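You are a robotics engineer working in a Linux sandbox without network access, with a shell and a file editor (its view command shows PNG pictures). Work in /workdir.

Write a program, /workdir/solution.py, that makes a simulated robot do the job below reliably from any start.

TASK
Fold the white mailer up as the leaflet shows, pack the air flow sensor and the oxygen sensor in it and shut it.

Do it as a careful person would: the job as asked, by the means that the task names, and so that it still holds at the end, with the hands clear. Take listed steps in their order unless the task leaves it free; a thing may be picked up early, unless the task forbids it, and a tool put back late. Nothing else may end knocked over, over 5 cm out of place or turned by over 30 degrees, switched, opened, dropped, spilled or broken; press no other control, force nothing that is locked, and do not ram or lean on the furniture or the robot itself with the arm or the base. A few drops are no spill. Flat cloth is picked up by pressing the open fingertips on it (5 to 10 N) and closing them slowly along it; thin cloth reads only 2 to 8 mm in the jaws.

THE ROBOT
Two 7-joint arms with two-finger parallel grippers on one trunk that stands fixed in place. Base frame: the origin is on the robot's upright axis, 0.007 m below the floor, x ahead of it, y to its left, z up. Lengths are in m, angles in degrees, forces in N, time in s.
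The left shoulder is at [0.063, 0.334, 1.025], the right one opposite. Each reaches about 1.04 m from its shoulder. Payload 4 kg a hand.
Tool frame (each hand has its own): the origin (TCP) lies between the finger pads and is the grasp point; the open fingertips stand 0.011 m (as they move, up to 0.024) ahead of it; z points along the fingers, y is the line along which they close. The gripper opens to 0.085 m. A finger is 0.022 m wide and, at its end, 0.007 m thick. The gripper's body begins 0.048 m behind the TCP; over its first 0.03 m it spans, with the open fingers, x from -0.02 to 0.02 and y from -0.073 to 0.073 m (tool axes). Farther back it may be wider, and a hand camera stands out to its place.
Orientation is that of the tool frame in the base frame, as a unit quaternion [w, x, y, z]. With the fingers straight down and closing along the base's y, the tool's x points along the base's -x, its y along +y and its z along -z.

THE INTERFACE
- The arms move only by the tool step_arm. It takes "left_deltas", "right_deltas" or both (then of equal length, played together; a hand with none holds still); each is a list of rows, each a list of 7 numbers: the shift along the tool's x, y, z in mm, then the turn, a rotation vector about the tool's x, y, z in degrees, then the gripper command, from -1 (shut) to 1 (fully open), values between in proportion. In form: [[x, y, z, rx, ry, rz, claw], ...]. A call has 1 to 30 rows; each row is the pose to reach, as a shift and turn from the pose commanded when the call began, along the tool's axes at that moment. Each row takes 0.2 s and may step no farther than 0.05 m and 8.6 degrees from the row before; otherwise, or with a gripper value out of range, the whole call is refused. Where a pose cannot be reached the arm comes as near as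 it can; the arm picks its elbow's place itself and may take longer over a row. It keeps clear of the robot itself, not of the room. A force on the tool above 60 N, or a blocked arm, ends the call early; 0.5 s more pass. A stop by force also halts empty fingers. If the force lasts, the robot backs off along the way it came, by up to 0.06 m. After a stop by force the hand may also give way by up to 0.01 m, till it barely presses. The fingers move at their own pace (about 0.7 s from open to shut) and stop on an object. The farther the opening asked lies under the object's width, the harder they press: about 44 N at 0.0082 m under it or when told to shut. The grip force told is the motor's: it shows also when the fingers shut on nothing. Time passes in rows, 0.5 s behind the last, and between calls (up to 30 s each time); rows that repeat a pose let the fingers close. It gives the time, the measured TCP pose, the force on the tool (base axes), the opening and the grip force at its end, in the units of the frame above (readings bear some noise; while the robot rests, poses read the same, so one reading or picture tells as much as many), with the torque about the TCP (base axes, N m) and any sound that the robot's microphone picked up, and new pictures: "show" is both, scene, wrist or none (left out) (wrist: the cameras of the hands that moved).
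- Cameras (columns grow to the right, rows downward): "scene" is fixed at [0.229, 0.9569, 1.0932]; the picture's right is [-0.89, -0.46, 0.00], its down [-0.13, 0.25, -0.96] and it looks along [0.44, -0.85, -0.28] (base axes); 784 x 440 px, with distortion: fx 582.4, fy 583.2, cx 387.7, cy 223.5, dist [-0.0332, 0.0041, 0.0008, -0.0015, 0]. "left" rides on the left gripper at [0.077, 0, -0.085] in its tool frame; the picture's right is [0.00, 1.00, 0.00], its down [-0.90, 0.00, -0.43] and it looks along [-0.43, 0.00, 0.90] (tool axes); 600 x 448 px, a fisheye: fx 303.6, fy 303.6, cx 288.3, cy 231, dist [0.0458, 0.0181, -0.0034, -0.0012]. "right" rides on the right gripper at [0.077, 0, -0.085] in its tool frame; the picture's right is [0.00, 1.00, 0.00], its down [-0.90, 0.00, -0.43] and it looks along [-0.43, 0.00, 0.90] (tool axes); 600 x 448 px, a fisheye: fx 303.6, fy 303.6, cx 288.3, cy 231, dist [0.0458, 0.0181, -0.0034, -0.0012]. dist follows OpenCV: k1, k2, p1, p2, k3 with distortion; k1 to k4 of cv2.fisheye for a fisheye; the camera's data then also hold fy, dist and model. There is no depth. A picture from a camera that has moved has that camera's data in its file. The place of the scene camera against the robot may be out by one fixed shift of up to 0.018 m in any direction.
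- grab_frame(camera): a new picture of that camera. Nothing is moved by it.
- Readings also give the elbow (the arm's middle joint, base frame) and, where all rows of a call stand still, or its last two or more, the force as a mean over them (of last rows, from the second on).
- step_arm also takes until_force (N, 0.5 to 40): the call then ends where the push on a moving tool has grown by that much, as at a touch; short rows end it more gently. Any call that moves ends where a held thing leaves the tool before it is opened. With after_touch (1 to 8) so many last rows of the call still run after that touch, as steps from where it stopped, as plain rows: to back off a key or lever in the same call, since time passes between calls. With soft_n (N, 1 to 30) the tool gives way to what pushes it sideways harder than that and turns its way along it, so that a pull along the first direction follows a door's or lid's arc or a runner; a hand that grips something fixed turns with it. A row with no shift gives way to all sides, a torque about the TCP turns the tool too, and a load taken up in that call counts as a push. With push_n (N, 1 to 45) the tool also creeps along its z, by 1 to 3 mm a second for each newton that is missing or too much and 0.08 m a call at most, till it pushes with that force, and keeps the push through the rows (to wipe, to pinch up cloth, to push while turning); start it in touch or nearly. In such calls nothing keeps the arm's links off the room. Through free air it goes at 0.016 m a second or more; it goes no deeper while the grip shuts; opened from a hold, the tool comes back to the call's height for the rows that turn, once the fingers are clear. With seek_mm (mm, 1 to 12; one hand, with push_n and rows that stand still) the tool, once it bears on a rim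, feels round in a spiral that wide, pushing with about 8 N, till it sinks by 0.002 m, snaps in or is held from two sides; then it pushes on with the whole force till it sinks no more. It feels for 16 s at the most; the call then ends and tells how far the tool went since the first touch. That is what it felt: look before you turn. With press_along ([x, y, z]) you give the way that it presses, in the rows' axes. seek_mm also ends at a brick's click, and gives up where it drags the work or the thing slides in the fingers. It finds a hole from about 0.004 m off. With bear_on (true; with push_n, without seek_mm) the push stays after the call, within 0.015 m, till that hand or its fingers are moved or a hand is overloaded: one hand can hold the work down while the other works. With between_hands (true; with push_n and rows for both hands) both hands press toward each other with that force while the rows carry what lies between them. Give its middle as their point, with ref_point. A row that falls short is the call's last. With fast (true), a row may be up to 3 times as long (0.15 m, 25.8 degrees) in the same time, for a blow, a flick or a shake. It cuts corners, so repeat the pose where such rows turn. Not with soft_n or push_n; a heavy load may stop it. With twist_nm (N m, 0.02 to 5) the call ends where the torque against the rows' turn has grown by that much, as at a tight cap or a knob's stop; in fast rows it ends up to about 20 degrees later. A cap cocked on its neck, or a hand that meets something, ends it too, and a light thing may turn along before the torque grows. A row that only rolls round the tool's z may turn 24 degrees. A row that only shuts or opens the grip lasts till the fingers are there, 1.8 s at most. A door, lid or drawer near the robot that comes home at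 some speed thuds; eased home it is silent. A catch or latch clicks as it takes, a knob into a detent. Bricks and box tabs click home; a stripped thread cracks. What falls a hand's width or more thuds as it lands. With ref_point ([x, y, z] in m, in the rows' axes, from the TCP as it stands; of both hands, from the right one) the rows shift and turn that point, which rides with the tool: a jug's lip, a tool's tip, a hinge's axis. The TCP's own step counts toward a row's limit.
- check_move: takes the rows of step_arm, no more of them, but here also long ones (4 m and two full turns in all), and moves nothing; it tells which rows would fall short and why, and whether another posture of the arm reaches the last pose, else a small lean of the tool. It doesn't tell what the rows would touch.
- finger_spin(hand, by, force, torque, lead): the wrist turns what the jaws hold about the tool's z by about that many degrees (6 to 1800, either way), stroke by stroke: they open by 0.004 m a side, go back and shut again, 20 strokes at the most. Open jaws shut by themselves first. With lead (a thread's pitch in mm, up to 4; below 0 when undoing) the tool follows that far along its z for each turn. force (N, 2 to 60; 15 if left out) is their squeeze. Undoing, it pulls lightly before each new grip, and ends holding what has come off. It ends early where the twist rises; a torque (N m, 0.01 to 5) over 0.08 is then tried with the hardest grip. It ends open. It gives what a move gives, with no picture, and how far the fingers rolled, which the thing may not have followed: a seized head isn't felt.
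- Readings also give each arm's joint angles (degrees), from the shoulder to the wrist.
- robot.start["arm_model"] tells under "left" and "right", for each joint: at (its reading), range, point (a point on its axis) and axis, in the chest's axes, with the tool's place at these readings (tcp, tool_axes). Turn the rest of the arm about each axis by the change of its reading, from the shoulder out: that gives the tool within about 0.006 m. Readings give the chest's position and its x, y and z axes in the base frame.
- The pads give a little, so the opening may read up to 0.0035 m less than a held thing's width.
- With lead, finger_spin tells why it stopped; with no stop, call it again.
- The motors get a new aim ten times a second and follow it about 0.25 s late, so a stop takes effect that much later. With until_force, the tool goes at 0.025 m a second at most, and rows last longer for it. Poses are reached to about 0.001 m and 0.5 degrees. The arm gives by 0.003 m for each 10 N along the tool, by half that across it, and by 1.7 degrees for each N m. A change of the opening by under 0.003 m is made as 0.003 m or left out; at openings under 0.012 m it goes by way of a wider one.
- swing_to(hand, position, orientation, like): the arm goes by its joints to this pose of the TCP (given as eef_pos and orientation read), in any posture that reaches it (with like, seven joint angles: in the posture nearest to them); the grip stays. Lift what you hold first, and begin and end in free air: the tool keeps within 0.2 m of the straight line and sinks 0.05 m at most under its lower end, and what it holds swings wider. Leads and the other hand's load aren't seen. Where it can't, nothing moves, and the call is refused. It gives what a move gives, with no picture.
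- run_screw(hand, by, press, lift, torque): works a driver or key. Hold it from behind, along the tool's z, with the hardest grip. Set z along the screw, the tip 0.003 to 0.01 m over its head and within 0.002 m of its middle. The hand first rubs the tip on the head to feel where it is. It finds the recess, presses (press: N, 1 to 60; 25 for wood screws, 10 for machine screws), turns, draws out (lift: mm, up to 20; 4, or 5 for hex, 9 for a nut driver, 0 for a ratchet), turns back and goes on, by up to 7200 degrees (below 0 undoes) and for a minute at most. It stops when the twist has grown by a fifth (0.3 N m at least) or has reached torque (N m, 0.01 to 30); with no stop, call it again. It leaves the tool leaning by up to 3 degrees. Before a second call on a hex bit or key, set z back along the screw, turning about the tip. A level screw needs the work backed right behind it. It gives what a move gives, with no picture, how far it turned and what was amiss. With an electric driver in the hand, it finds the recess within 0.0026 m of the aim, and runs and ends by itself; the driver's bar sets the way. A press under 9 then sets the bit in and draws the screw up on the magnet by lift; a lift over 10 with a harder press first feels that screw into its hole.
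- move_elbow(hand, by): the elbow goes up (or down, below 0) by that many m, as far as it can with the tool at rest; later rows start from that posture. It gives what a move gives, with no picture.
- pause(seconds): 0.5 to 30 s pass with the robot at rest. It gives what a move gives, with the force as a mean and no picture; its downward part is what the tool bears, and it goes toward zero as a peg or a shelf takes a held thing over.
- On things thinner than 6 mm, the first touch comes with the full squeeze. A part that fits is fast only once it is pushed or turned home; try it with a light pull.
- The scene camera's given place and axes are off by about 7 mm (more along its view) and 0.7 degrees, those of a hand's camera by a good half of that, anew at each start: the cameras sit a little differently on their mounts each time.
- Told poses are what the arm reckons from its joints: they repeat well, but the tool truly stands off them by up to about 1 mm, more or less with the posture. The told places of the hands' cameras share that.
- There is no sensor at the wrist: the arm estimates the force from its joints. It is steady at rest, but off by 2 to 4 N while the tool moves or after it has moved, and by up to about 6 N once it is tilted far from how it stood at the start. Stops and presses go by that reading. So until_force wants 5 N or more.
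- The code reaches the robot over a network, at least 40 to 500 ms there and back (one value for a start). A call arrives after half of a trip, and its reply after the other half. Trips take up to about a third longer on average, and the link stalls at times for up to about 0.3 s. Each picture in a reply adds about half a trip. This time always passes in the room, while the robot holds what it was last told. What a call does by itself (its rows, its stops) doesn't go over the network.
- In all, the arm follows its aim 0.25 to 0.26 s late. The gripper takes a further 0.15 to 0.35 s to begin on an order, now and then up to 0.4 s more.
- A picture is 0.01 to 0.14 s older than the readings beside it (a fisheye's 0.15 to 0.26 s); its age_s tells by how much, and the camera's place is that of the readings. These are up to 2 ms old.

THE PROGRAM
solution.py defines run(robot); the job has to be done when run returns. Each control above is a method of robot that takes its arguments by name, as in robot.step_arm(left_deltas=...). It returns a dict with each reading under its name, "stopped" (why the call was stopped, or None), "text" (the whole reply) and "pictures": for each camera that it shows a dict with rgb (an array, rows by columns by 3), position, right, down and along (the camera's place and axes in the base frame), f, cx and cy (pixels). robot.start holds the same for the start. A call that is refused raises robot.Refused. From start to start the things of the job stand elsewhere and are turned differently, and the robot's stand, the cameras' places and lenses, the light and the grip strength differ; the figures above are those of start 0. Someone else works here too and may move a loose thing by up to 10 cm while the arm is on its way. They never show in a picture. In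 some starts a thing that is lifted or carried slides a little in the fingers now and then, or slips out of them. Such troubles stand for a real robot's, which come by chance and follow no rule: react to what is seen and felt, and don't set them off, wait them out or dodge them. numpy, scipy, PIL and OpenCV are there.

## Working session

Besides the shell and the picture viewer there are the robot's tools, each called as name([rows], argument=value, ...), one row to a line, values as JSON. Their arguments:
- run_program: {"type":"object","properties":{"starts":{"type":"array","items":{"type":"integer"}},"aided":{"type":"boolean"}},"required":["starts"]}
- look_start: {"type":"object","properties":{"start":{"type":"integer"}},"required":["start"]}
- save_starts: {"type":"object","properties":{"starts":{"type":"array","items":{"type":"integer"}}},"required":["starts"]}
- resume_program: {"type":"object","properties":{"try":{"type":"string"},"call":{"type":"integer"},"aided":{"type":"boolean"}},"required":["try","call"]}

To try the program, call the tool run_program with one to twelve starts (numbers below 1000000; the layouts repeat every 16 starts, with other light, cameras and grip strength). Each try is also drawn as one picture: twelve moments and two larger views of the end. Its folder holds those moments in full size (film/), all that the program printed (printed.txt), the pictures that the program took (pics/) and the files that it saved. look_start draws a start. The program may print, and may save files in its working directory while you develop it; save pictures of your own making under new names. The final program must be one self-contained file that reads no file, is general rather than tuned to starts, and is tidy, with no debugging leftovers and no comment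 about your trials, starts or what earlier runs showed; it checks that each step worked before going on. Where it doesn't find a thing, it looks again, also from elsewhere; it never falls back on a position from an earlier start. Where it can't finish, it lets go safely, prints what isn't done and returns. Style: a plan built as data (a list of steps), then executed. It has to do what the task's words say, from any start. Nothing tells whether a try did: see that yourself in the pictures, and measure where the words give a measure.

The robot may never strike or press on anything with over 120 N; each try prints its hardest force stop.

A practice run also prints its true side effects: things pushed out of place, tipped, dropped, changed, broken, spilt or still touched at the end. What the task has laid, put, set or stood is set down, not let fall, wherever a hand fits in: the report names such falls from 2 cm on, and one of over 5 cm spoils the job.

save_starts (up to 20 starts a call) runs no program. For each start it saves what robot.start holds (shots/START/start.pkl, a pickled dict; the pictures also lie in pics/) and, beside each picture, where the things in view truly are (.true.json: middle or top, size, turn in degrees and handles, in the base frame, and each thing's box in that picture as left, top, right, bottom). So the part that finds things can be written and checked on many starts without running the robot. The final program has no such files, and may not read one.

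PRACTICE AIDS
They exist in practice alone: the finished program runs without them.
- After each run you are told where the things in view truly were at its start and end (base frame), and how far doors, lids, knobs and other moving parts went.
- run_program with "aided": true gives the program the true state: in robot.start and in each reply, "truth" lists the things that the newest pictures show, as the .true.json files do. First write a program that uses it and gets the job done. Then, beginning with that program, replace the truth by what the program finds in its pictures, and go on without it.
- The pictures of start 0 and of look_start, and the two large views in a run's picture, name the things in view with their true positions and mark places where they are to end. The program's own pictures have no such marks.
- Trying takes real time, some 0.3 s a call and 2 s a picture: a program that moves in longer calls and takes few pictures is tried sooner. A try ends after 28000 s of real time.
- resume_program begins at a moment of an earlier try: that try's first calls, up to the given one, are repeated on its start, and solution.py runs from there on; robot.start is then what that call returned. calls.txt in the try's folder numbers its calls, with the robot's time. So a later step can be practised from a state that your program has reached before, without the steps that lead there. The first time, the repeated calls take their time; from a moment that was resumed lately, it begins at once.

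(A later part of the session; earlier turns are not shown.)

```bash
cd /workdir; cat dev/p5_paths.py dev/p7_eyes.py dev/hooks.py dev/dbg.py
```

```text
# ---------------------------------------------------------------- hand paths
# All in the mailer's frame and for the right hand; the left hand runs their mirror images.

TIP = 5.7    # half the thickness of the shut fingers
PAD = 11.0   # half a finger's width


class Station(NamedTuple):
    """A hand's pose and opening, and the force that the card will put on it there."""

    pose: np.ndarray
    opening: float
    load: np.ndarray = np.zeros(3)

    def moved(self, x=0.0, y=0.0, z=0.0):
        return Station(shift(x, y, z) @ self.pose, self.opening)

    def carried(self, motion):
        return Station(motion @ self.pose, self.opening)

    def opened(self, opening):
        return Station(self.pose, opening)

    def loaded(self, load):
        return Station(self.pose, self.opening, np.asarray(load, float))


def spaced(start, end, step):
    return np.linspace(start, end, int(np.ceil(abs(end - start) / step)) + 1)


def finger(point, lean, spot, camera_side, opening=0.0):
    """A hand that is turned from upright by lean, with a spot of its fingers at a point.

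    The spot is given from between the tips, as it lies while the hand is upright.
    """
    return Station(shift(*point) @ lean @ tips_at(-np.asarray(spot, float), upright(camera_side), opening), opening)


def outside(name, angles, x, y):
    """A point on a panel's outer face, and that face's normal."""
    pose = panel_pose(name, angles)
    return apply(pose, (x, y, -CARD)), -pose[:3, 2]


LOOKOUT = finger((215, 0, 175), turn(Y, 55), (0, 0, 0), 180, 85)
LOW_LOOKOUT = finger((170, 0, 45), turn(Y, 76), (0, 0, 0), 180, 85)


def on_floor(x, y, lean=0.0):
    return finger((x, y, CARD), turn(X, -lean), (0, PAD * np.sign(lean), 0), 90 if lean > 0 else -90, 85)


def on_side():
    return finger((190, 0, CARD), turn(Y, 25), (PAD, 0, 0), 180, 60)


def behind_front(angle):
    """The shut fingers lie against the front wall from outside."""
    depth = np.interp(angle, (0, 50), (20, 12)) if angle < 62 else 0.0
    point, normal = outside("front", {"front": angle}, 50, -(HALF_DEPTH + HEIGHT - (0 if depth else 12)))
    wedging = np.interp(angle, (0, 50), (3, 0))
    return finger(point, turn(X, 28), (0, PAD, depth), 90).loaded(4.5 * normal - wedging * Y)


def front_pinch(angle):
    """The fingers stand astride the front wall."""
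    point = apply(panel_pose("front", {"front": angle}), (35, -(HALF_DEPTH + HEIGHT - 27), 0))
    return finger(point, turn(X, 90 - angle), (0, 0, 0), 180)


def behind_lid(angle):
    """The shut fingers reach behind the tuck flap from the side; the angle is that of the back wall."""
    lean = np.interp(angle, (12, 50), (54, 82))
    point, _ = outside("flap", {"back": angle}, 68, 232)
    return finger(point, turn(Z, np.interp(angle, (12, 70), (-12, 0))) @ turn(Y, lean),
                  (-PAD * np.clip((90 - angle) / 10, -1, 1), -TIP, 24), 180)


def behind_ear(wall, wall_angle, angle):
    """The shut fingers lie against an ear from outside, with the hand leaning out to the side."""
    way = 1 if wall == "back" else -1
    name = f"right {wall} ear"
    point, normal = outside(name, {wall: wall_angle, name: angle}, EAR_CREASE + 35, way * 86)
    swing = way * np.interp(angle, (0, 140), (8, -15))
    edge = -way * TIP * np.clip((90 - angle + way * -swing) / 10, -1, 1)
    return finger(point, turn(Z, swing) @ turn(Y, 55), (-PAD, edge, 0), 180).loaded(2 * normal)


def side_angles(total):
    """How a side's three creases share a bend."""
    over = max(total - 90, min(total * 0.45, 15))
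    rim = np.interp(over, (0, 20, 108, 160, 180), (0, 10, 96, 96, 70))
    return {"right outer": total - over, "right rim": rim, "right inner": over - rim}


def behind_side(total):
    """One finger carries a side up and over; the other comes to back the outer wall."""
    lean = np.interp(total, (90, 150, 180, 230, 250, 265, 270), (50, 35, 20, 14, -1, 6, 3))
    reach = np.interp(total, (110, 200, 230, 255), (188, 196, 197, 202))
    point, _ = outside("right inner", side_angles(total), reach, -10)
    gap = np.interp(total, (100, 150, 195), (80, 16, 1))
    opening = min(np.interp(total, (50, 110), (0, 72)), abs(HALF_WIDTH + CARD + gap - point[0]) / cos(lean))
    face = np.interp(total + lean, (170, 190), (TIP + 1, 0))
    return finger(point, turn(Y, lean), (-opening / 2 - face, 0, 0), -90, opening)


def beside_tab(height, opening):
    return finger((EAR_CREASE, -10, height), np.eye(4), (0, 0, 0), -90, opening)


def on_rim(height):
    return finger((EAR_CREASE - 1, -10, height), turn(X, 8), (0, -PAD, 0), -90)


def on_ears(opening, height, y=0.0):
    """The fingers lie across the top edges of a side's two ears, one on each."""
    return finger((83, y, height), turn(Y, 80) @ turn(X, 6), (PAD, 0, 13), 180, opening)


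def side_pinch():
    """The fingers stand astride the middle of a side."""
    return finger((EAR_CREASE, 0, 27), turn(X, 8), (0, 0, 15), -90)


def flap_pinch(angles):
    """The fingers reach in from the side, astride the tuck flap."""
    astride = finger((42, HALF_DEPTH + HEIGHT + LID_LENGTH + 25, 0), turn(Z, 12) @ turn(Y, 90), (0, 0, 0), -90)
    return astride.carried(panel_pose("flap", angles))


def behind_wing(angles, angle):
    """One finger carries a wing round to the front; the other comes to back the lid."""
    point, _ = outside("right wing", angles | {"right wing": angle}, WING_CREASE + 38, 166)
    face = np.interp(angle, (80, 100), (TIP + 1, 0))
    back, _ = outside("lid", angles, 0, 166)
    opening = max(back[1] + np.interp(angle, (110, 150), (5, 0)) - point[1] - face, 0)
    edge = np.interp(angle, (90, 180), (0, 2))
    return finger(point, turn(Y, 82), (0, -opening / 2 - face, edge), 180, opening)


def over_lid(lid, flap):
    """One finger lies on the lid and one on the tuck flap, with the crease between them."""
    angles = {"back": 90, "lid": lid, "flap": flap}
    crease = HALF_DEPTH + HEIGHT + LID_LENGTH
    on_top, _ = outside("lid", angles, 20, crease - 27)
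    on_flap, _ = outside("flap", angles, 20, crease + 27)
    span = on_top - on_flap
    lean = turn(X, heading(span[1:])) @ turn(Y, np.interp(lid, (0, 50), (76, 60)))
    return finger((on_top + on_flap) / 2, lean, (PAD, 0, 0), 180, float(np.linalg.norm(span)))


def on_lid(lid):
    """One finger presses the lid down; the other stands clear of the front wall."""
    point, _ = outside("lid", {"back": 90, "lid": lid}, 20, HALF_DEPTH + HEIGHT + LID_LENGTH - 27)
    opening = np.interp(lid, (67, 76), (40, 62))
    return finger(point, turn(X, np.interp(lid, (67, 84), (28, 0))) @ turn(Y, 60), (PAD, opening / 2, 0), 180, opening)


def on_corner():
    """The fingers press on the outer edge of a rim, clear of the lid."""
    return finger((HALF_WIDTH, 0, HEIGHT + CARD), turn(Y, 20), (4.5 - PAD, 0, 0), 0, 40)


class Grip(NamedTuple):
    """How a sensor is taken, in its own frame, and where it is laid in the mailer."""

    spot: float
    width: float
    camera_side: float
    pitch: float
    berth: np.ndarray
    roll: float = 0.0

    def around(self, sensor):
        """The hand's pose in the room for a sensor at this pose."""
        attitude = leaning(self.camera_side, (0, self.pitch), (90, self.roll))
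        height = 3 + PAD * abs(sin(self.pitch)) + (self.width / 2 + 4) * abs(sin(self.roll))
        return sensor @ tips_at((self.spot, 0, height - SENSOR_MIDDLE), attitude, self.width)


def view_over(pose):
    """Where a hand stands to look at what it is about to grip."""
    return shift(z=30) @ pose @ shift(-35, 0, -70)


# The sensors lie slantwise, since the hand has no room between the front wall and the lid to grip across the box.
GRIPS = {
    "oxygen sensor": Grip(6, 18, 180, -9, shift(-26, 0, CARD + SENSOR_MIDDLE) @ turn(Z, 51)),
    "air flow sensor": Grip(-16, 24, 0, 19, shift(27, 2, CARD + SENSOR_MIDDLE) @ turn(Z, 229)),
}


# ---------------------------------------------------------------- keeping track

class Eyes:
    """Takes pictures with the hands' cameras and keeps what they have shown."""

    def __init__(self, arms):
        self.arms = arms
        self.mounts = {hand: np.eye(4) for hand in HANDS}
        self.overview = []    # the views of the bench as it was found
        self.views = []       # those of the last look
        self.bench = None
        self.mailer = None
        self.sensors = {}
        self.unsure = []      # creases that were worked on since the last look
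        self.locked = {"floor"}

    def snap(self, hands=HANDS):
        self.arms.rest(0.5)
        balls = np.vstack([self.arms.balls(hand) for hand in HANDS])
        return [View(hand, self.arms.robot.grab_frame(camera=hand)["pictures"][hand], self.mounts[hand], balls)
                for hand in hands]

    def discover(self, views):
        """Finds the flat blank and the bench's edge anywhere within the arms' reach."""
        for height in (740, 770, 710):
            self.bench = Bench(shift(z=height))
            self.mailer = search_pose(views, Mailer(shift(620, 0, height)), self.bench, (220, 500), 180)
            if self.calibrate(views, 20, 20) and self.bench.find_edge(views, self.mailer):
                return True
        return False

    def calibrate(self, views, doubt, height_doubt=0.05):
        """Learns how the cameras sit from several views of the flat blank."""
        told = [view.pose for view in views]
        slack = {"x": doubt, "y": doubt, "z": height_doubt, "yaw": doubt / 3, "left": 3, "right": 3}
        mailer, (sought, found) = fit_mailer(views, self.mailer, self.bench, slack, (14, 10, 7, 4, 2, 2))
        good = found.sum() > max(0.75 * sought.sum(), 200)
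        for view, pose in zip(views, told):
            view.pose = view.pose if good else pose
        self.mounts |= {view.hand: self.mounts[view.hand] @ inv(pose) @ view.pose for view, pose in zip(views, told)}
        if good:
            self.mailer = mailer
            self.bench.edge[2, 3] = mailer.pose[2, 3] - CARD
        return good

    def expect(self, angles):
        """Notes creases that are about to change; the next look searches for them."""
        angles = {name: angle for name, angle in angles.items() if name not in self.locked}
        self.mailer = self.mailer.bent(angles)
        self.unsure += list(angles)

    def lock(self, names):
        """Notes creases that are held square from now on."""
        self.mailer = self.mailer.bent(dict.fromkeys(names, 90.0))
        self.locked |= set(names)
        self.unsure = []

    def look(self, hands=HANDS):
        """Measures the mailer's pose and creases anew, and searches farther afield if it is not where it was."""
        views = self.views = self.snap(hands)
        slack = {"x": 8, "y": 8, "yaw": 4}
        if not self.mailer.is_flat:
            slack |= {name: 3 for name in PANELS if name not in self.locked}
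        best = (0.0, None)
        for span, turns in ((0, 0), (40, 18), (150, 60)):
            trial = search_pose(views, self.mailer, self.bench, (span, span), turns) if span else self.mailer
            trial, _ = fit_mailer(views, trial, self.bench, slack, (9, 6, 3))
            for name in self.unsure:
                trial = trial.bent({other: self.mailer.angles[other] for other in np.take(list(PANELS), carried_by(name))})
                trial = search_angle(views, trial, self.bench, name)
            trial, (sought, found) = fit_mailer(views, trial, self.bench, slack, (5, 3, 2, 2))
            best = max(best, (found.sum() / (sought.sum() + 10), trial), key=lambda pair: pair[0])
            self.last = (sought, found, span)
            if best[0] > 0.75:
                break
        if best[0] < 0.55:
            raise Trouble("the mailer does not look as it should")
        self.mailer, self.unsure = best[1], []
# ---- development hooks
import sys, traceback, base64, zlib
_S = {'n': 0, 'truth': {}, 'job': None, 'calls': 0}
class Spy:
    def __init__(s, r): s.r = r; s.start = r.start; s.Refused = r.Refused
    def __getattr__(s, k):
        f = getattr(s.r, k)
        def g(*a, **o):
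            x = f(*a, **o); _S['calls'] += 1
            if k == 'grab_frame': _S['truth'].update(tr(x))
            else:
                _S['truth'] = {}
                fr = [f.name for f in traceback.extract_stack()[:-1] if f.name not in ('run', 'attempt', 'play', 'move', 'travel', 'reach', 'stroke', 'g') and f.filename.endswith('solution.py')]
                with open('joints.txt', 'a') as J: builtins.print(x['time_s'], k[:4], '/'.join(fr[-3:]), *(f"{h[0].upper()}{len(o.get(h + '_deltas', []))} {np.array(x[h + '_joint angles']).astype(int).tolist()} w{x[h + '_opening'] * 1000:.0f} f{np.round(x[h + '_contact_force']).astype(int).tolist()}".replace(', ', ',') for h in HANDS if h + '_deltas' in o or o.get('hand') == h), file=J)
                with open('moves.pkl', 'ab') as J: pickle.dump((k, o, {n: v for n, v in x.items() if n not in ('pictures', 'truth')}), J)
                e = extra(x)
                if e and 'touch' not in e: log('   ', k, x['time_s'], e[:200])
            return x
        return g
def _truth(): return {'truth': list(_S['truth'].values())}
SH = {v: SHORT[k] for k, v in LONG.items()}
def compare(tag, m):
    r = _truth(); o = f"  {tag} #{_S['n']} box {m.pose[:3, 3]} {heading(m.pose[:, 0]):.1f}"; T = true_named(r)
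    if 'white mailer' in tr(r):
        B = true_box(r); o += f" err {(m.pose - B)[:3, 3]} {wrap(heading(m.pose[:, 0]) - heading(B[:, 0])):.1f}"
    log(o, ' '.join(f"{SH[k]}={v:.0f}" + (f"({v - T[k]:+.0f})" if k in T and abs(v - T[k]) > 1 else '' if k in T or not T else '?') for k, v in m.angles.items() if k != 'floor' and (abs(v) > 2.5 or abs(T.get(k, 0)) > 2.5)))
def _wrap(cls, name, after):
    f = getattr(cls, name)
    def g(s, *a, **o):
        x = f(s, *a, **o); after(s, x); return x
    setattr(cls, name, g)
def _snap(s, views):
    _S['n'] += 1
    d = dict(views=[(v.hand, {k: (cv2.imencode('.png', x)[1] if k == 'rgb' else x) for k, x in v.lens.items()}, s.mounts[v.hand], v.balls) for v in views], truth=_truth(),
             mailer=s.mailer and (s.mailer.pose, s.mailer.angles), edge=s.bench and s.bench.edge, unsure=list(s.unsure), locked=set(s.locked), sensors=dict(s.sensors), step=_S.get('step'))
    pickle.dump(d, open(f"v{_S['n']:03d}.pkl", 'wb'))
_wrap(Eyes, 'snap', _snap)
_wrap(Eyes, 'look', lambda s, x: compare(f'look {int(s.last[1].sum())}/{int(s.last[0].sum())}' + (f' span{s.last[2]}' if s.last[2] else ''), s.mailer))
_wrap(Eyes, 'calibrate', lambda s, x: compare(f'calib {x} ' + ' '.join(f'{m[:3, 3]}{rotvec(m)}' for m in s.mounts.values()), s.mailer))
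_fs = find_sensors
def find_sensors(names, views, *a, **o):
    x = _fs(names, views, *a, **o); T = _S['truth']
    log(f"  sensors #{_S['n']}", ' '.join(f'{k[:3]}:{max([s + .3 for s, n, p, _ in find_sensors.offers if n == k], default=0):.2f}' for k in names), ' '.join(f"{n[:3]} {p[:2, 3]} {heading(p[:, 0]):.0f}" + (f" err {(p[:3, 3] - np.multiply(T[n]['centre'], 1000)) @ p[:3, :3]} {wrap(heading(p[:, 0]) - T[n]['yaw']):.0f}" if n in T else '') for n, p in x.items()))
    return x
def peek(tag):
    j = _S['job']; a = j.arms
    see = PEEK or 'TROUBLE' in tag
    if see: j.eyes.snap()
    r = _truth() if see else a.reading
    log(f"  peek {tag} #{_S['n']} t={a.reading['time_s']} L{a.force('left')} R{a.force('right')} {state(r)}")
    if 'TROUBLE' in tag and STRICT and _S['step'] >= STRICT: raise RuntimeError(traceback.format_exc()[-500:])
def _save(j):
    e = j.eyes
    return dict(mounts=e.mounts, bench=e.bench and (e.bench.edge, None if e.bench.clearance is None else np.uint8(np.minimum(e.bench.clearance, 255))), mailer=e.mailer and (e.mailer.pose, e.mailer.angles),
                sensors=e.sensors, unsure=e.unsure, locked=e.locked, job={k: v for k, v in vars(j).items() if k not in ('arms', 'eyes')}, aim=j.arms.aim, jaws=j.arms.jaws, time=j.arms.reading['time_s'])
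def _load(j, d):
    e = j.eyes; e.mounts, e.sensors, e.unsure, e.locked = d['mounts'], d['sensors'], d['unsure'], d['locked']
    e.bench = Bench(d['bench'][0]); e.bench.clearance = d['bench'][1].astype(float); e.mailer = Mailer(*d['mailer']); vars(j).update(d['job']); j.arms.aim, j.arms.jaws = d['aim'], d['jaws']
def run(robot):
    j = _S['job'] = Job(Spy(robot))
    if STATE: _load(j, pickle.loads(zlib.decompress(base64.b64decode(STATE))))
    for k, (what, action, *args) in list(enumerate(PLAN))[FIRST:LAST + 1]:
        pickle.dump(_save(j), open(f'state{k}.pkl', 'wb')); _S['step'] = k
        log(f"STEP {k} {what} t={j.arms.reading['time_s']}")
        try:
            if 'attempt' in globals():
                if not attempt(j, what, action, args): log('FAILED'); break
            else: action(j, *args)
        except Exception:
            log('FAILED', ' <'.join(f'{f.name}:{f.lineno}' for f in traceback.extract_tb((sys.exc_info()[1].__context__ or sys.exc_info()[1]).__traceback__)[::-1]), repr(sys.exc_info()[1])[-200:]); log(*(j.arms.joints(h).astype(int) for h in HANDS), [j.arms.opening(h) for h in HANDS]); j.eyes.snap(); log(state(_truth())); break
    else:
        pickle.dump(_save(j), open(f'state{k + 1}.pkl', 'wb')); log('ALL DONE', j.arms.reading['time_s'])
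import pickle, json, time
np.set_printoptions(precision=1, suppress=True, linewidth=200)
SHORT = {'front wall':'F','back wall':'B','left front ear':'eLF','right front ear':'eRF','left back ear':'eLB','right back ear':'eRB','left outer wall':'Lo','left wall top':'Lt','left inner wall':'Li','right outer wall':'Ro','right wall top':'Rt','right inner wall':'Ri','lid':'lid','left lid wing':'wL','right lid wing':'wR','tuck flap':'tuck'}
def tr(r): return {t['name']: t for t in (r.get('truth') or [])}
LONG = {'front wall':'front','back wall':'back','tuck flap':'flap','lid':'lid'}
for _s in ('left','right'):
    LONG.update({_s+' front ear':_s+' front ear',_s+' back ear':_s+' back ear',_s+' outer wall':_s+' outer',_s+' wall top':_s+' rim',_s+' inner wall':_s+' inner',_s+' lid wing':_s+' wing'})
def true_named(r):
    t = tr(r)
    return {s: t['white mailer ' + n]['now'] for n, s in LONG.items() if 'white mailer ' + n in t}
def true_box(r):
    t = tr(r); m = t['white mailer']; ang = true_named(r)
    A = [np.zeros(3)]; W = [np.array(m['centre']) * 1000]
    for n, s in LONG.items():
        if s not in ang: continue
        chain = s; ok = True
        while PANELS[chain][0] != 'floor':
            chain = PANELS[chain][0]; ok &= chain in ang
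        if not ok: continue
        p = np.array(PANELS[s][1], float)
        if 'ear' in s: p[1] = 81.3 if 'back' in s else -81.3
        if 'wing' in s: p[1] = 157.9
        A.append(apply(panel_pose(s, ang), p)); W.append(np.array(t['white mailer ' + n]['pivot']) * 1000)
    A = np.array(A); W = np.array(W); a = A - A.mean(0); w = W - W.mean(0)
    yaw = np.degrees(np.arctan2((a[:, 0] * w[:, 1] - a[:, 1] * w[:, 0]).sum(), (a[:, :2] * w[:, :2]).sum())) if len(A) > 3 else m['yaw']
    return shift(*W.mean(0)) @ turn(Z, yaw) @ shift(*-A.mean(0))
def true_angles(r):
    t = tr(r)
    return {s: t['white mailer ' + n]['now'] for n, s in SHORT.items() if 'white mailer ' + n in t}
def state(r):
    t = tr(r); m = t.get('white mailer')
    B = true_box(r) if m else None
    return (f"box {B[:3, 3]} {heading(B[:, 0]):.1f} t{m['tilt']} " if m else '') + ' '.join(f'{k}={v:.0f}' for k, v in true_angles(r).items() if abs(v) > 0.6)
KNOWN = ('time_s', 'left_', 'right_', 'chest', 'left joints allow', 'right joints allow')
def extra(r): return ' | '.join(l for l in r['text'].split('\n') if not l.startswith(KNOWN)).replace("the force on the tool changed by as much as was asked; the commanded pose now lies on the row's line, as far along as the tool got", 'touch')
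def say(tag, a):
    r = a.reading
    print(f"{tag}: t={r['time_s']} L{a.force('left')} R{a.force('right')} {state(r)} {extra(r)}")
import builtins
_logf = [None]
def log(*x):
    if _logf[0] is None: _logf[0] = open('log.txt', 'w')
    builtins.print(*x, file=_logf[0], flush=True)
def say(tag, a):
    r = a.reading
    log(f"{tag}: t={r['time_s']} L{a.force('left')} R{a.force('right')} {state(r)} {extra(r)}")
```

```bash
cd /workdir; cat dev/p3_sight.py dev/p4_bench.py dev/p6_push.py
```

```text
# ---------------------------------------------------------------- seeing the mailer

class View:
    """A picture from a hand's camera. The mount corrects the place that is told for that camera."""

    def __init__(self, hand, picture, mount, balls):
        self.hand = hand
        self.lens = picture
        axes = np.c_[picture["right"], picture["down"], picture["along"]]
        self.pose = frame(Rotation.from_matrix(axes).as_matrix(), np.multiply(picture["position"], 1000)) @ mount
        self.colour = cv2.GaussianBlur(np.float32(picture["rgb"]), (0, 0), 0.7)
        red, _, blue = cv2.split(self.colour + 6)
        self.white = blue ** 2 / red    # even in shade, card is far bluer than wood and than its own cut edges
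        self.balls = balls[np.linalg.norm(balls[:, :3] - self.eye, axis=1) > balls[:, 3] + 15]

    @property
    def eye(self):
        return self.pose[:3, 3]

    def pixels(self, points):
        local = apply(inv(self.pose), points)
        aside = np.hypot(local[..., 0], local[..., 1]) + 1e-9
        angle = np.minimum(np.arctan2(aside, local[..., 2]), 1.6)
        scale = angle * np.polyval([*self.lens["dist"][::-1], 1], angle ** 2) / aside
        return local[..., :2] * scale[..., None] * (self.lens["f"], self.lens["fy"]) + (self.lens["cx"], self.lens["cy"])

    def read(self, image, points):
        pixels = self.pixels(points)
        return ndimage.map_coordinates(image, [pixels[..., 1], pixels[..., 0]], order=1, mode="nearest")

    def shows(self, points):
        """Whether these points lie in the picture and clear of the robot."""
        pixels, size = self.pixels(points), np.array(self.white.shape[::-1])
        rays, centres = unit(points - self.eye), self.balls[:, :3] - self.eye
        grazing = np.sqrt((centres ** 2).sum(1) - self.balls[:, 3] ** 2)
        return (((pixels > 4) & (pixels < size - 5)).all(-1) & (rays @ self.pose[:3, 2] > cos(56))
                & (rays @ centres.T < grazing).all(-1))

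    def marks(self, mailer, bench, panels=range(len(PANELS))):
        """The edge points that should show as steps from light to dark: numbers, places, and a pixel along and across."""
        place, normal, face = mailer.edges()
        ray = place - self.eye
        distance = np.linalg.norm(ray, axis=1)
        pixel = distance[:, None] / self.lens["f"]
        cut_shows = EDGE_IS_CUT & ((ray * normal).sum(1) < 0)
        along = np.cross(normal, face)
        across = unit(np.cross(along, ray))
        slant = (across * np.where(cut_shows[:, None], -face, normal)).sum(1)
        across *= np.sign(slant)[:, None] * pixel
        which = np.flatnonzero((cut_shows | ((ray * face).sum(1) < 0)) & np.isin(EDGE_PANEL, panels))
        which = which[self.shows(place[which])]
        light, here, dark = mailer.first_hit(self.eye, np.vstack([(place + k * across)[which] for k in (-2.5, 0, 3)])
                                             ).reshape(3, -1)
        wood, floor = bench.backdrop(self.eye, place[which])
        wide_cut = (cut_shows & (np.abs(slant) * 2 * CARD > 1.3 * pixel[:, 0]))[which]
        which = which[(here > 1 - 2 / distance[which]) & (np.isfinite(light) | floor) & (wide_cut | np.isinf(dark) & wood)]
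        return which, place[which], (along * pixel)[which], across[which]

    def steps(self, place, across):
        """How clearly, from 0 to 1, the picture turns from light to dark across these places."""
        light, dark = self.read(self.white, place - across), self.read(self.white, place + across)
        return np.clip((light - dark) / (light + dark + 10) * 5 - 0.3, 0, 1)

    def offsets(self, place, along, across, span):
        """How many pixels from each mark its edge is found, looking so many to each side; NaN where there is none."""
        ks = np.arange(-span - 2, span + 3.0)
        line = place[:, None] + across[:, None] * ks[:, None]
        profile = sum(self.read(self.white, line + k * along[:, None]) for k in (-1.5, 0, 1.5)) / 3
        fall = (profile[:, :-2] - profile[:, 2:]) / (profile.max(1, keepdims=True) + 5)
        before, peak, after = fall[:, :-2], fall[:, 1:-1], fall[:, 2:]
        merit = peak * ((peak >= before) & (peak > after) & (peak > 0.09)) * np.exp(-0.5 * (ks[2:-2] / span) ** 2)
        exact = ks[2:-2] + 0.5 * (after - before) / np.maximum(2 * peak - before - after, 1e-6)
        return np.where(merit.max(1) > 0, exact[np.arange(len(place)), merit.argmax(1)], np.nan)


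def search_pose(views, mailer, bench, span, turns):
    """The likeliest poses of the mailer within so many mm (x and y of the room) and degrees."""
    middle = apply(mailer.pose, (0, 50, 0))
    marks = [view.marks(mailer, bench) for view in views]
    if mailer.is_flat:
        outline = np.flatnonzero((panel_at(EDGE_PLACE + 6 * EDGE_NORMAL) == 255) & (EDGE_PLACE[:, 2] > 0))
        place, normal, _ = mailer.edges(outline)
        marks = [(outline, place, None, normal)] * len(views)

    def ranked(centre, reach, step):
        xs, ys, yaws = (c + np.arange(-(r // s), r // s + 1) * s for c, r, s in zip(centre, reach, (step, step, step / 3)))
        shifts = np.array([(x, y, 0) for x in xs for y in ys])[:, None]
        score = np.zeros((len(yaws), len(shifts)))
        for view, (_, place, _, across) in zip(views, marks):
            some = slice(None, None, len(place) // 70 + 1)
            for k, yaw in enumerate(yaws):
                spin = turn(Z, yaw, middle)
                score[k] += view.steps(apply(spin, place[some]) + shifts, 0.8 * step * unit(across[some]) @ spin[:3, :3].T).sum(1)
        score = score.reshape(len(yaws), len(xs), len(ys))
        peaks = np.argwhere(score == ndimage.maximum_filter(score, 3))
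        return sorted(((score[k, i, j], (xs[i], ys[j], yaws[k])) for k, i, j in peaks), reverse=True)

    found = [ranked(guess, (18, 18, 6), 6)[0] for _, guess in ranked((0, 0, 0), (*span, turns), 18)[:8]]
    found = [ranked(guess, (6, 6, 2), 3)[0] for _, guess in found]
    x, y, yaw = max(found)[1]
    return Mailer(shift(x, y) @ turn(Z, yaw, middle) @ mailer.pose, mailer.angles)


def carried_by(name):
    """The numbers of a panel and of all that hang on it."""
    return [list(PANELS).index(name)] + [k for child in PANELS if PANELS[child][0] == name for k in carried_by(child)]


def search_angle(views, mailer, bench, name):
    """The mailer with one crease at the angle that the pictures bear out best."""
    def score(trial):
        total = -abs(trial.angles[name] - mailer.angles[name]) / 30
        for view in views:
            _, place, _, across = view.marks(trial, bench, carried_by(name))
            total += (view.steps(place, 1.8 * across) - 0.35).sum()
        return total

    return max((mailer.bent({name: angle}) for angle in np.arange(-10, 125, 1.5)), key=score)


def fit_mailer(views, mailer, bench, slack, spans=(7, 4, 2, 2)):
    """Lays the mailer's edges onto those in the pictures.

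    slack names what may change, and by about how much: x, y, z, yaw, creases, and the hands' camera mounts.
    Returns the mailer, and for each panel how many of its marks were looked for and how many were found.
    """
    names = [name for name in slack if name not in HANDS]
    cameras = [name for name in slack if name in HANDS]
    scale = np.r_[[slack[name] for name in names], [slack[hand] * s for hand in cameras for s in (1, 1, 1, .1, .1, .1)]]
    told = [view.pose for view in views]

    def state(values):
        change = dict(zip(names, values))
        pose = shift(*(change.get(k, 0) for k in "xyz")) @ mailer.pose @ turn(Z, change.get("yaw", 0))
        for hand, error in zip(cameras, values[len(names):].reshape(-1, 6)):
            for view, place in zip(views, told):
                if view.hand == hand:
                    view.pose = place @ shift(*error[:3]) @ turn(error[3:], 1)
        return Mailer(pose, {name: angle + change.get(name, 0) for name, angle in mailer.angles.items()})

    def match(trial, span):
        """For each edge that is found, the plane through it and the eye, in the camera's axes."""
        matches, tally = [], np.zeros((2, len(PANELS)))
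        for view in views:
            which, place, along, across = view.marks(trial, bench)
            offset = view.offsets(place, along, across, span)
            ok = np.isfinite(offset)
            plane = np.cross(along, place + across * offset[:, None] - view.eye)[ok]
            matches.append((which[ok], unit(plane) @ view.pose[:3, :3]))
            tally += [np.bincount(EDGE_PANEL[w], minlength=len(PANELS)) for w in (which, which[np.abs(offset) < 1.6])]
        return matches, tally

    def misfit(values):
        trial = state(values)
        return np.concatenate([(unit(apply(inv(view.pose), trial.edges(which)[0])) * plane).sum(1) * view.lens["f"]
                               for view, (which, plane) in zip(views, matches)])

    values = np.zeros(len(scale))
    for span in spans:
        matches, _ = match(state(values), span)
        error = misfit(values)
        slope = np.array([(misfit(values + nudge) - error) / 0.01 for nudge in np.eye(len(scale)) * 0.01]).T
        step = np.zeros(len(scale))
        for width in np.geomspace(span, span / 4, 6):
            weighted = slope.T / (1 + ((error + slope @ step) / width) ** 2)
            step = -np.linalg.solve(weighted @ slope + np.diag(scale ** -2.0), weighted @ error + values / scale ** 2)
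        values = values + step
    fitted = state(values)
    return fitted, match(fitted, 2)[1]


# ---------------------------------------------------------------- seeing the bench and the sensors

SENSOR_LOOKS = {    # stretches along a sensor: from, to, width, and how much lighter and bluer than wood
    "oxygen sensor": [(-48, -30, 12, -0.9, 0.5), (-30, -21, 18, -0.7, 0.3), (-21, -10, 25, -0.1, 0.6),
                      (-10, 24, 19, -0.2, 0.7), (-10, 24, 10, 0.3, 1), (24, 48, 21, -0.1, 1)],
    "air flow sensor": [(-46, 6, 24, -0.9, 1), (6, 14, 46, -0.9, 1), (14, 46, 32, -0.9, 1), (15, 43, 20, 0.5, 0.8)],
}
SENSOR_MIDDLE = 11.0    # above what it lies on
WOOD_RANGE = (0.6, 0.17)


def lattice(xs, ys, z):
    return np.stack([*np.meshgrid(xs, ys, indexing="ij"), np.full((len(xs), len(ys)), z)], -1)


def tones(view, points):
    """How light and how blue these points look, both as logarithms."""
    red, blue = (np.log(view.read(view.colour[..., c], points) + 6) for c in (0, 2))
    return np.stack([red, blue - red], -1)


def in_sight(view, points, mailer):
    """Where on a lattice neither the robot nor the mailer is in the way."""
    shown, covered = view.shows(points), np.zeros(points.shape[:2], bool)
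    covered[shown] = np.isfinite(mailer.first_hit(view.eye, points[shown]))
    return shown & ~ndimage.binary_dilation(covered)


class Bench:
    """The bench top: its front edge, and how much room there is round each point of it."""

    CELL = 4.0

    def __init__(self, edge):
        self.edge = edge    # a frame on the front edge, with x pointing onto the bench
        self.xs, self.ys = np.arange(150, 1100, self.CELL), np.arange(-800, 800, self.CELL)
        self.clearance = None

    @property
    def height(self):
        return self.edge[2, 3]

    def depth(self, points):
        return (np.asarray(points)[..., :2] - self.edge[:2, 3]) @ self.edge[:2, 0]

    def backdrop(self, eye, points):
        """Whether these points are seen against bare wood, and whether against the light floor of the room."""
        ground = eye + (points - eye) * ((self.height - eye[2]) / np.minimum(points[:, 2] - eye[2], -1e-6))[:, None]
        return (self.depth(ground) > 3) & (self.room(ground) > 0), self.depth(ground) < -3

    def room(self, points):
        """The distance from the nearest thing that is not part of the job, or from the bench's far ends."""
        points = np.asarray(points)
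        if self.clearance is None:
            return np.full(points.shape[:-1], np.inf)
        cells = np.clip((points[..., :2] - (self.xs[0], self.ys[0])) / self.CELL + 0.5, 0, np.subtract(self.clearance.shape, 1))
        return self.clearance[cells[..., 0].astype(int), cells[..., 1].astype(int)]

    def find_edge(self, views, mailer):
        """Takes the line with the clearest step from the light floor of the room to the wood."""
        height = mailer.pose[2, 3] - CARD
        xs, ys = np.arange(330, 620, 1.0), np.arange(-400, 401, 8.0)
        points = lattice(xs, ys, height)
        steps = 0
        for view in views:
            light, dark = (view.read(view.white, points + d * X) for d in (-3, 3))
            bare = np.isinf(mailer.first_hit(view.eye, (points - 6 * X).reshape(-1, 3))).reshape(light.shape)
            steps = steps + np.tanh(3 * (light - dark) / (light + dark + 10)) * bare * view.shows(points)
        slants = np.arange(-20, 20.1, 0.2)
        rows = np.arange(len(xs))[:, None] - np.tan(np.radians(slants))[:, None, None] * ys
        score = ndimage.map_coordinates(steps, [rows, rows * 0 + np.arange(len(ys))], order=1).mean(2)
        k, i = np.unravel_index(score.argmax(), score.shape)
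        self.edge = shift(xs[i], 0, height) @ turn(Z, slants[k])
        return score.max() > 0.25

    def tone(self, view, mailer):
        """The tones of the wood in this view."""
        points = apply(self.edge, lattice(np.arange(10, 420, 8), np.arange(-600, 600, 8), 0))
        shown = in_sight(view, points, mailer)
        return np.median(tones(view, points[shown]), axis=0) if shown.any() else np.zeros(2)

    def chart(self, views, mailer, sensors):
        """Marks as free what looks like wood from anywhere, with what the mailer and the sensors cover."""
        points = lattice(self.xs, self.ys, self.height)
        free = ndimage.binary_dilation(panel_at(apply(inv(mailer.pose), points)) < 255, iterations=4)
        for view in views:
            wooden = np.abs(cv2.blur(tones(view, points), (3, 3)) - self.tone(view, mailer)) < WOOD_RANGE
            free |= ndimage.binary_opening(wooden.all(-1) & in_sight(view, points, mailer))
        for pose in sensors:
            free |= np.linalg.norm(points - pose[:3, 3], axis=-1) < 70
        taken = ndimage.binary_opening(~free & (self.depth(points) > 15), iterations=3)
        self.clearance = ndimage.distance_transform_edt(~taken) * self.CELL


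def sensor_stencil(name, yaw, cell):
    """The tones of a sensor that lies at this yaw, the window in which they count, and a ring round that."""
    span = np.arange(-(72 // cell), 72 // cell + 1) * cell
    x, y, _ = np.moveaxis(apply(turn(Z, -yaw), lattice(span, span, 0)), -1, 0)
    stencil, outset = np.zeros((*x.shape, 2)), np.inf
    for start, end, width, *tone in SENSOR_LOOKS[name]:
        inset = np.minimum(np.minimum(x - start, end - x), width / 2 - np.abs(y))
        stencil += (tone - stencil) * np.clip(inset / (cell + 2) + 0.5, 0, 1)[..., None]
        outset = np.minimum(outset, -inset)
    return np.float32(stencil), *(np.float32(part / part.sum()) for part in (outset < 16, np.abs(outset - 18) < 6))


def match_sensor(name, view, points, mailer, wood, yaws):
    """The best matches of a sensor on a lattice, as (score, pose): tones that correlate with it, amid plain wood."""
    def total(image, weights):
        return cv2.filter2D(np.float32(image), -1, weights, borderType=cv2.BORDER_CONSTANT)

    cell = np.linalg.norm(points[1, 0] - points[0, 0])
    shown = in_sight(view, points, mailer)
    tone = (tones(view, points) - wood) * shown[..., None]
    scores = []
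    for yaw in yaws:
        stencil, window, ring = sensor_stencil(name, yaw, cell)
        score = total(shown, window) - 1 - total((np.abs(tone) > WOOD_RANGE).any(-1), ring)
        for image, model, grain in zip(np.moveaxis(tone, -1, 0), np.moveaxis(stencil, -1, 0), (0.12, 0.05)):
            model = model - (window * model).sum()
            spread = total(image ** 2, window) - total(image, window) ** 2 + grain ** 2
            score += total(image, window * model) / np.sqrt(spread * (window * model ** 2).sum()) / 2
        scores.append(score)
    best, turned = np.max(scores, axis=0), np.argmax(scores, axis=0)
    peaks = np.argwhere((best == ndimage.maximum_filter(best, int(120 / cell))) & (best > 0.42))
    return [(best[i, j], shift(*points[i, j]) @ turn(Z, yaws[turned[i, j]])) for i, j in peaks]


def find_sensors(names, views, mailer, bench):
    """The poses of those of these sensors that are seen on the bench."""
    points = lattice(np.arange(380, 1000, 5), np.arange(-750, 750, 5), bench.height + SENSOR_MIDDLE)
    offers = []
    for view in views:
        match = partial(match_sensor, view=view, mailer=mailer, wood=bench.tone(view, mailer))
        offers += [(score * unit(view.eye - pose[:3, 3])[2] ** 0.3 - 0.3, name, pose, match)
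                   for name in names for score, pose in match(name, points=points, yaws=np.arange(0, 360, 15))]
    find_sensors.offers = offers
    offers = [a for a in offers if not any(b[0] > a[0] + 0.12 and apart(a[2], b[2])[0] < 50 for b in offers)]
    choices = [[a] for a in offers] + [[a, b] for a in offers for b in offers if a[1] != b[1] and apart(a[2], b[2])[0] > 50]
    found = {}
    for _, name, pose, match in max([[]] + choices, key=lambda choice: sum(score for score, *_ in choice)):
        patch = lattice(*pose[:2, 3:] + np.arange(-84, 85, 1.5), pose[2, 3])
        closer = match(name, points=patch, yaws=heading(pose[:, 0]) + np.arange(-12, 13, 1.5))
        found[name] = max(closer + [(0, pose)], key=lambda pair: pair[0])[1]
    return found


def clutter(views, mailer):
    """The area inside the box that shows sharp contrasts, as bare card does not."""
    points = apply(mailer.pose, lattice(np.arange(-66, 67, 2), np.arange(-42, 43, 2), SENSOR_MIDDLE))
    busy = False
    for view in views:
        shown = mailer.first_hit(view.eye, points.reshape(-1, 3)).reshape(points.shape[:2]) > 1
        contrast = ndimage.morphological_gradient(tones(view, points)[..., 0], 3)
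        busy |= ndimage.binary_erosion(shown, iterations=4, border_value=1) & (contrast > 0.35)
    return 4 * busy.sum()


# ---------------------------------------------------------------- sliding the flat blank
# A fingertip on the bench pushes in a notch of the outline. Points of the plane are complex numbers here.

BALANCE = 50j        # the blank's centre of gravity
GYRATION = 125.0     # how far from it the friction acts
NOTCHES = [(137.4 - 63j, 135, 45), (137.4 + 63j, 225, 45), (104 + 116.5j, 187, 50), (82 + 210j, 215, 35)]
NOTCHES += [(-place.conjugate(), 180 - way, spread) for place, way, spread in NOTCHES]
CORNERS = np.array([s * x + 1j * y for s in (-1, 1) for x, y in (
    (35, -110), (115, -102), (204, -46), (204, 46), (127, 92), (121, 185), (60, 257))]) - BALANCE


def flat(points):
    return np.asarray(points)[..., :2] @ (1, 1j)


def raised(places, z=0.0):
    return np.stack([np.real(places), np.imag(places), np.full(np.shape(places), z)], -1)


def list_strokes():
    """For each stroke: its notch, the way into that, and the blank's shift and turn at five moments."""
    strokes = []
    for place, way, spread in NOTCHES:
        arm = place - BALANCE
        for push in np.exp(1j * np.radians(way + spread * np.linspace(-1.1, 1.1, 7))):
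            spin = (arm.conjugate() * push).imag / GYRATION ** 2 + 1e-9
            for length in (15, 35, 70, 120, 180):
                turned = np.exp(1j * spin * np.linspace(0, length, 5) / abs(push + 1j * spin * arm))
                strokes.append((arm, np.exp(1j * np.radians(way)), push * (turned - 1) / (1j * spin), turned))
    return map(np.array, zip(*strokes))


STROKE_ARM, STROKE_ENTRY, STROKE_SHIFT, STROKE_TURN = list_strokes()


def strokes_left(place, facing, goal, leeway=1.0):
    """About how many strokes part a blank from the goal; 0 once it is near enough."""
    front = (place + facing * (50 - 110j - BALANCE) - flat(apply(goal, (50, -110, 0)))) / flat(goal[:, 0])
    errors = np.abs([front.real, front.imag, np.angle(facing / flat(goal[:, 0]), deg=True)])
    over = [np.maximum(e - leeway * allowed, 0) / stride for e, allowed, stride in zip(errors, (40, 13, 8), (70, 70, 25))]
    return np.linalg.norm(over, axis=0) + np.any(over, axis=0)


def plan_stroke(pose, goal, bench, sensors, shoulders):
    """The first stroke of the best series, as the fingertip's track and the blank's new pose; None if it is there."""
    place, facing = np.array([flat(apply(pose, raised(BALANCE)))]), np.array([flat(pose[:, 0])])
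    if not strokes_left(place, facing, goal).any():
        return None
    spent, first, best = np.zeros(1), None, (np.inf, None)
    for _ in range(9):
        places = place[:, None, None] + facing[:, None, None] * STROKE_SHIFT
        facings = facing[:, None, None] * STROKE_TURN
        tips = places + facings * STROKE_ARM[:, None]
        corners = places[..., 1:, None] + facings[..., 1:, None] * CORNERS
        shoulder = np.where(tips.imag.mean(-1, keepdims=True) > 0, *shoulders)
        faults = [90 - bench.depth(raised(places[..., 1:])), 22 - bench.room(raised(corners)).min(-1),
                  60 - bench.room(raised(tips)), 25 - bench.depth(raised(tips)), np.abs(tips - shoulder) - 735]
        for sensor in map(flat, sensors):
            faults += [85 - np.abs(corners - sensor).min(-1), 90 - np.abs(tips - sensor)]
        cost = (spent[:, None] + 1 + sum(np.maximum(fault, 0).max(-1) for fault in faults) / 8).ravel()
        if first is None:
            tracks = np.c_[tips[0, :, 0] - 13 * facing * STROKE_ENTRY, tips[0]]
            ends = np.c_[places[0, :, -1] - facings[0, :, -1] * BALANCE, facings[0, :, -1]]
        first = np.arange(len(cost)) if first is None else np.repeat(first, len(STROKE_ARM))
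        place, facing = places[..., -1].ravel(), facings[..., -1].ravel()
        left = strokes_left(place, facing, goal, 0.5)
        best = min(best, ((cost + 2 * left).min(), first[(cost + 2 * left).argmin()]))
        order = np.argsort(cost + left)[:1500]
        cells = np.round(np.c_[place.real, place.imag, np.angle(facing) * 150][order] / 15)
        keep = order[np.sort(np.unique(cells, axis=0, return_index=True)[1])[:60]]
        place, facing, spent, first = place[keep], facing[keep], cost[keep], first[keep]
        if best[0] <= spent.min() + 1:
            break
    origin, facing = ends[best[1]]
    return tracks[best[1]], shift(*raised(origin, pose[2, 3])) @ turn(Z, np.angle(facing, deg=True))


def parking_place(sensor, pose, goal, bench, others, shoulder):
    """The nearest place where a sensor is in easy reach and clear of the blank's way and of the hands at work."""
    points = np.vstack([sensor, lattice(bench.xs[::3], bench.ys[::3], sensor[2]).reshape(-1, 3)])
    places = flat(points)
    x, y, _ = apply(inv(goal), points).T
    way = np.linspace(*(flat(apply(p, raised(BALANCE))) for p in (pose, goal)), 8)
    blank = flat(apply(pose, raised(np.r_[CORNERS, CORNERS / 2] + BALANCE)))
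    faults = [75 - bench.depth(points), 70 - bench.room(points), np.abs(places - shoulder) - 640,
              np.interp(y, (130, 230), (385, 300)) - np.abs(x), 105 - np.abs(places[:, None] - blank).min(1),
              (300 - np.abs(places[:, None] - way).min(1)) / 4]
    faults += [150 - np.abs(places - flat(other)) for other in others]
    moved = np.abs(places - places[0])
    return points[np.argmin(10 * sum(np.maximum(fault, 0) for fault in faults) + moved + 100 * (moved > 0))]
```

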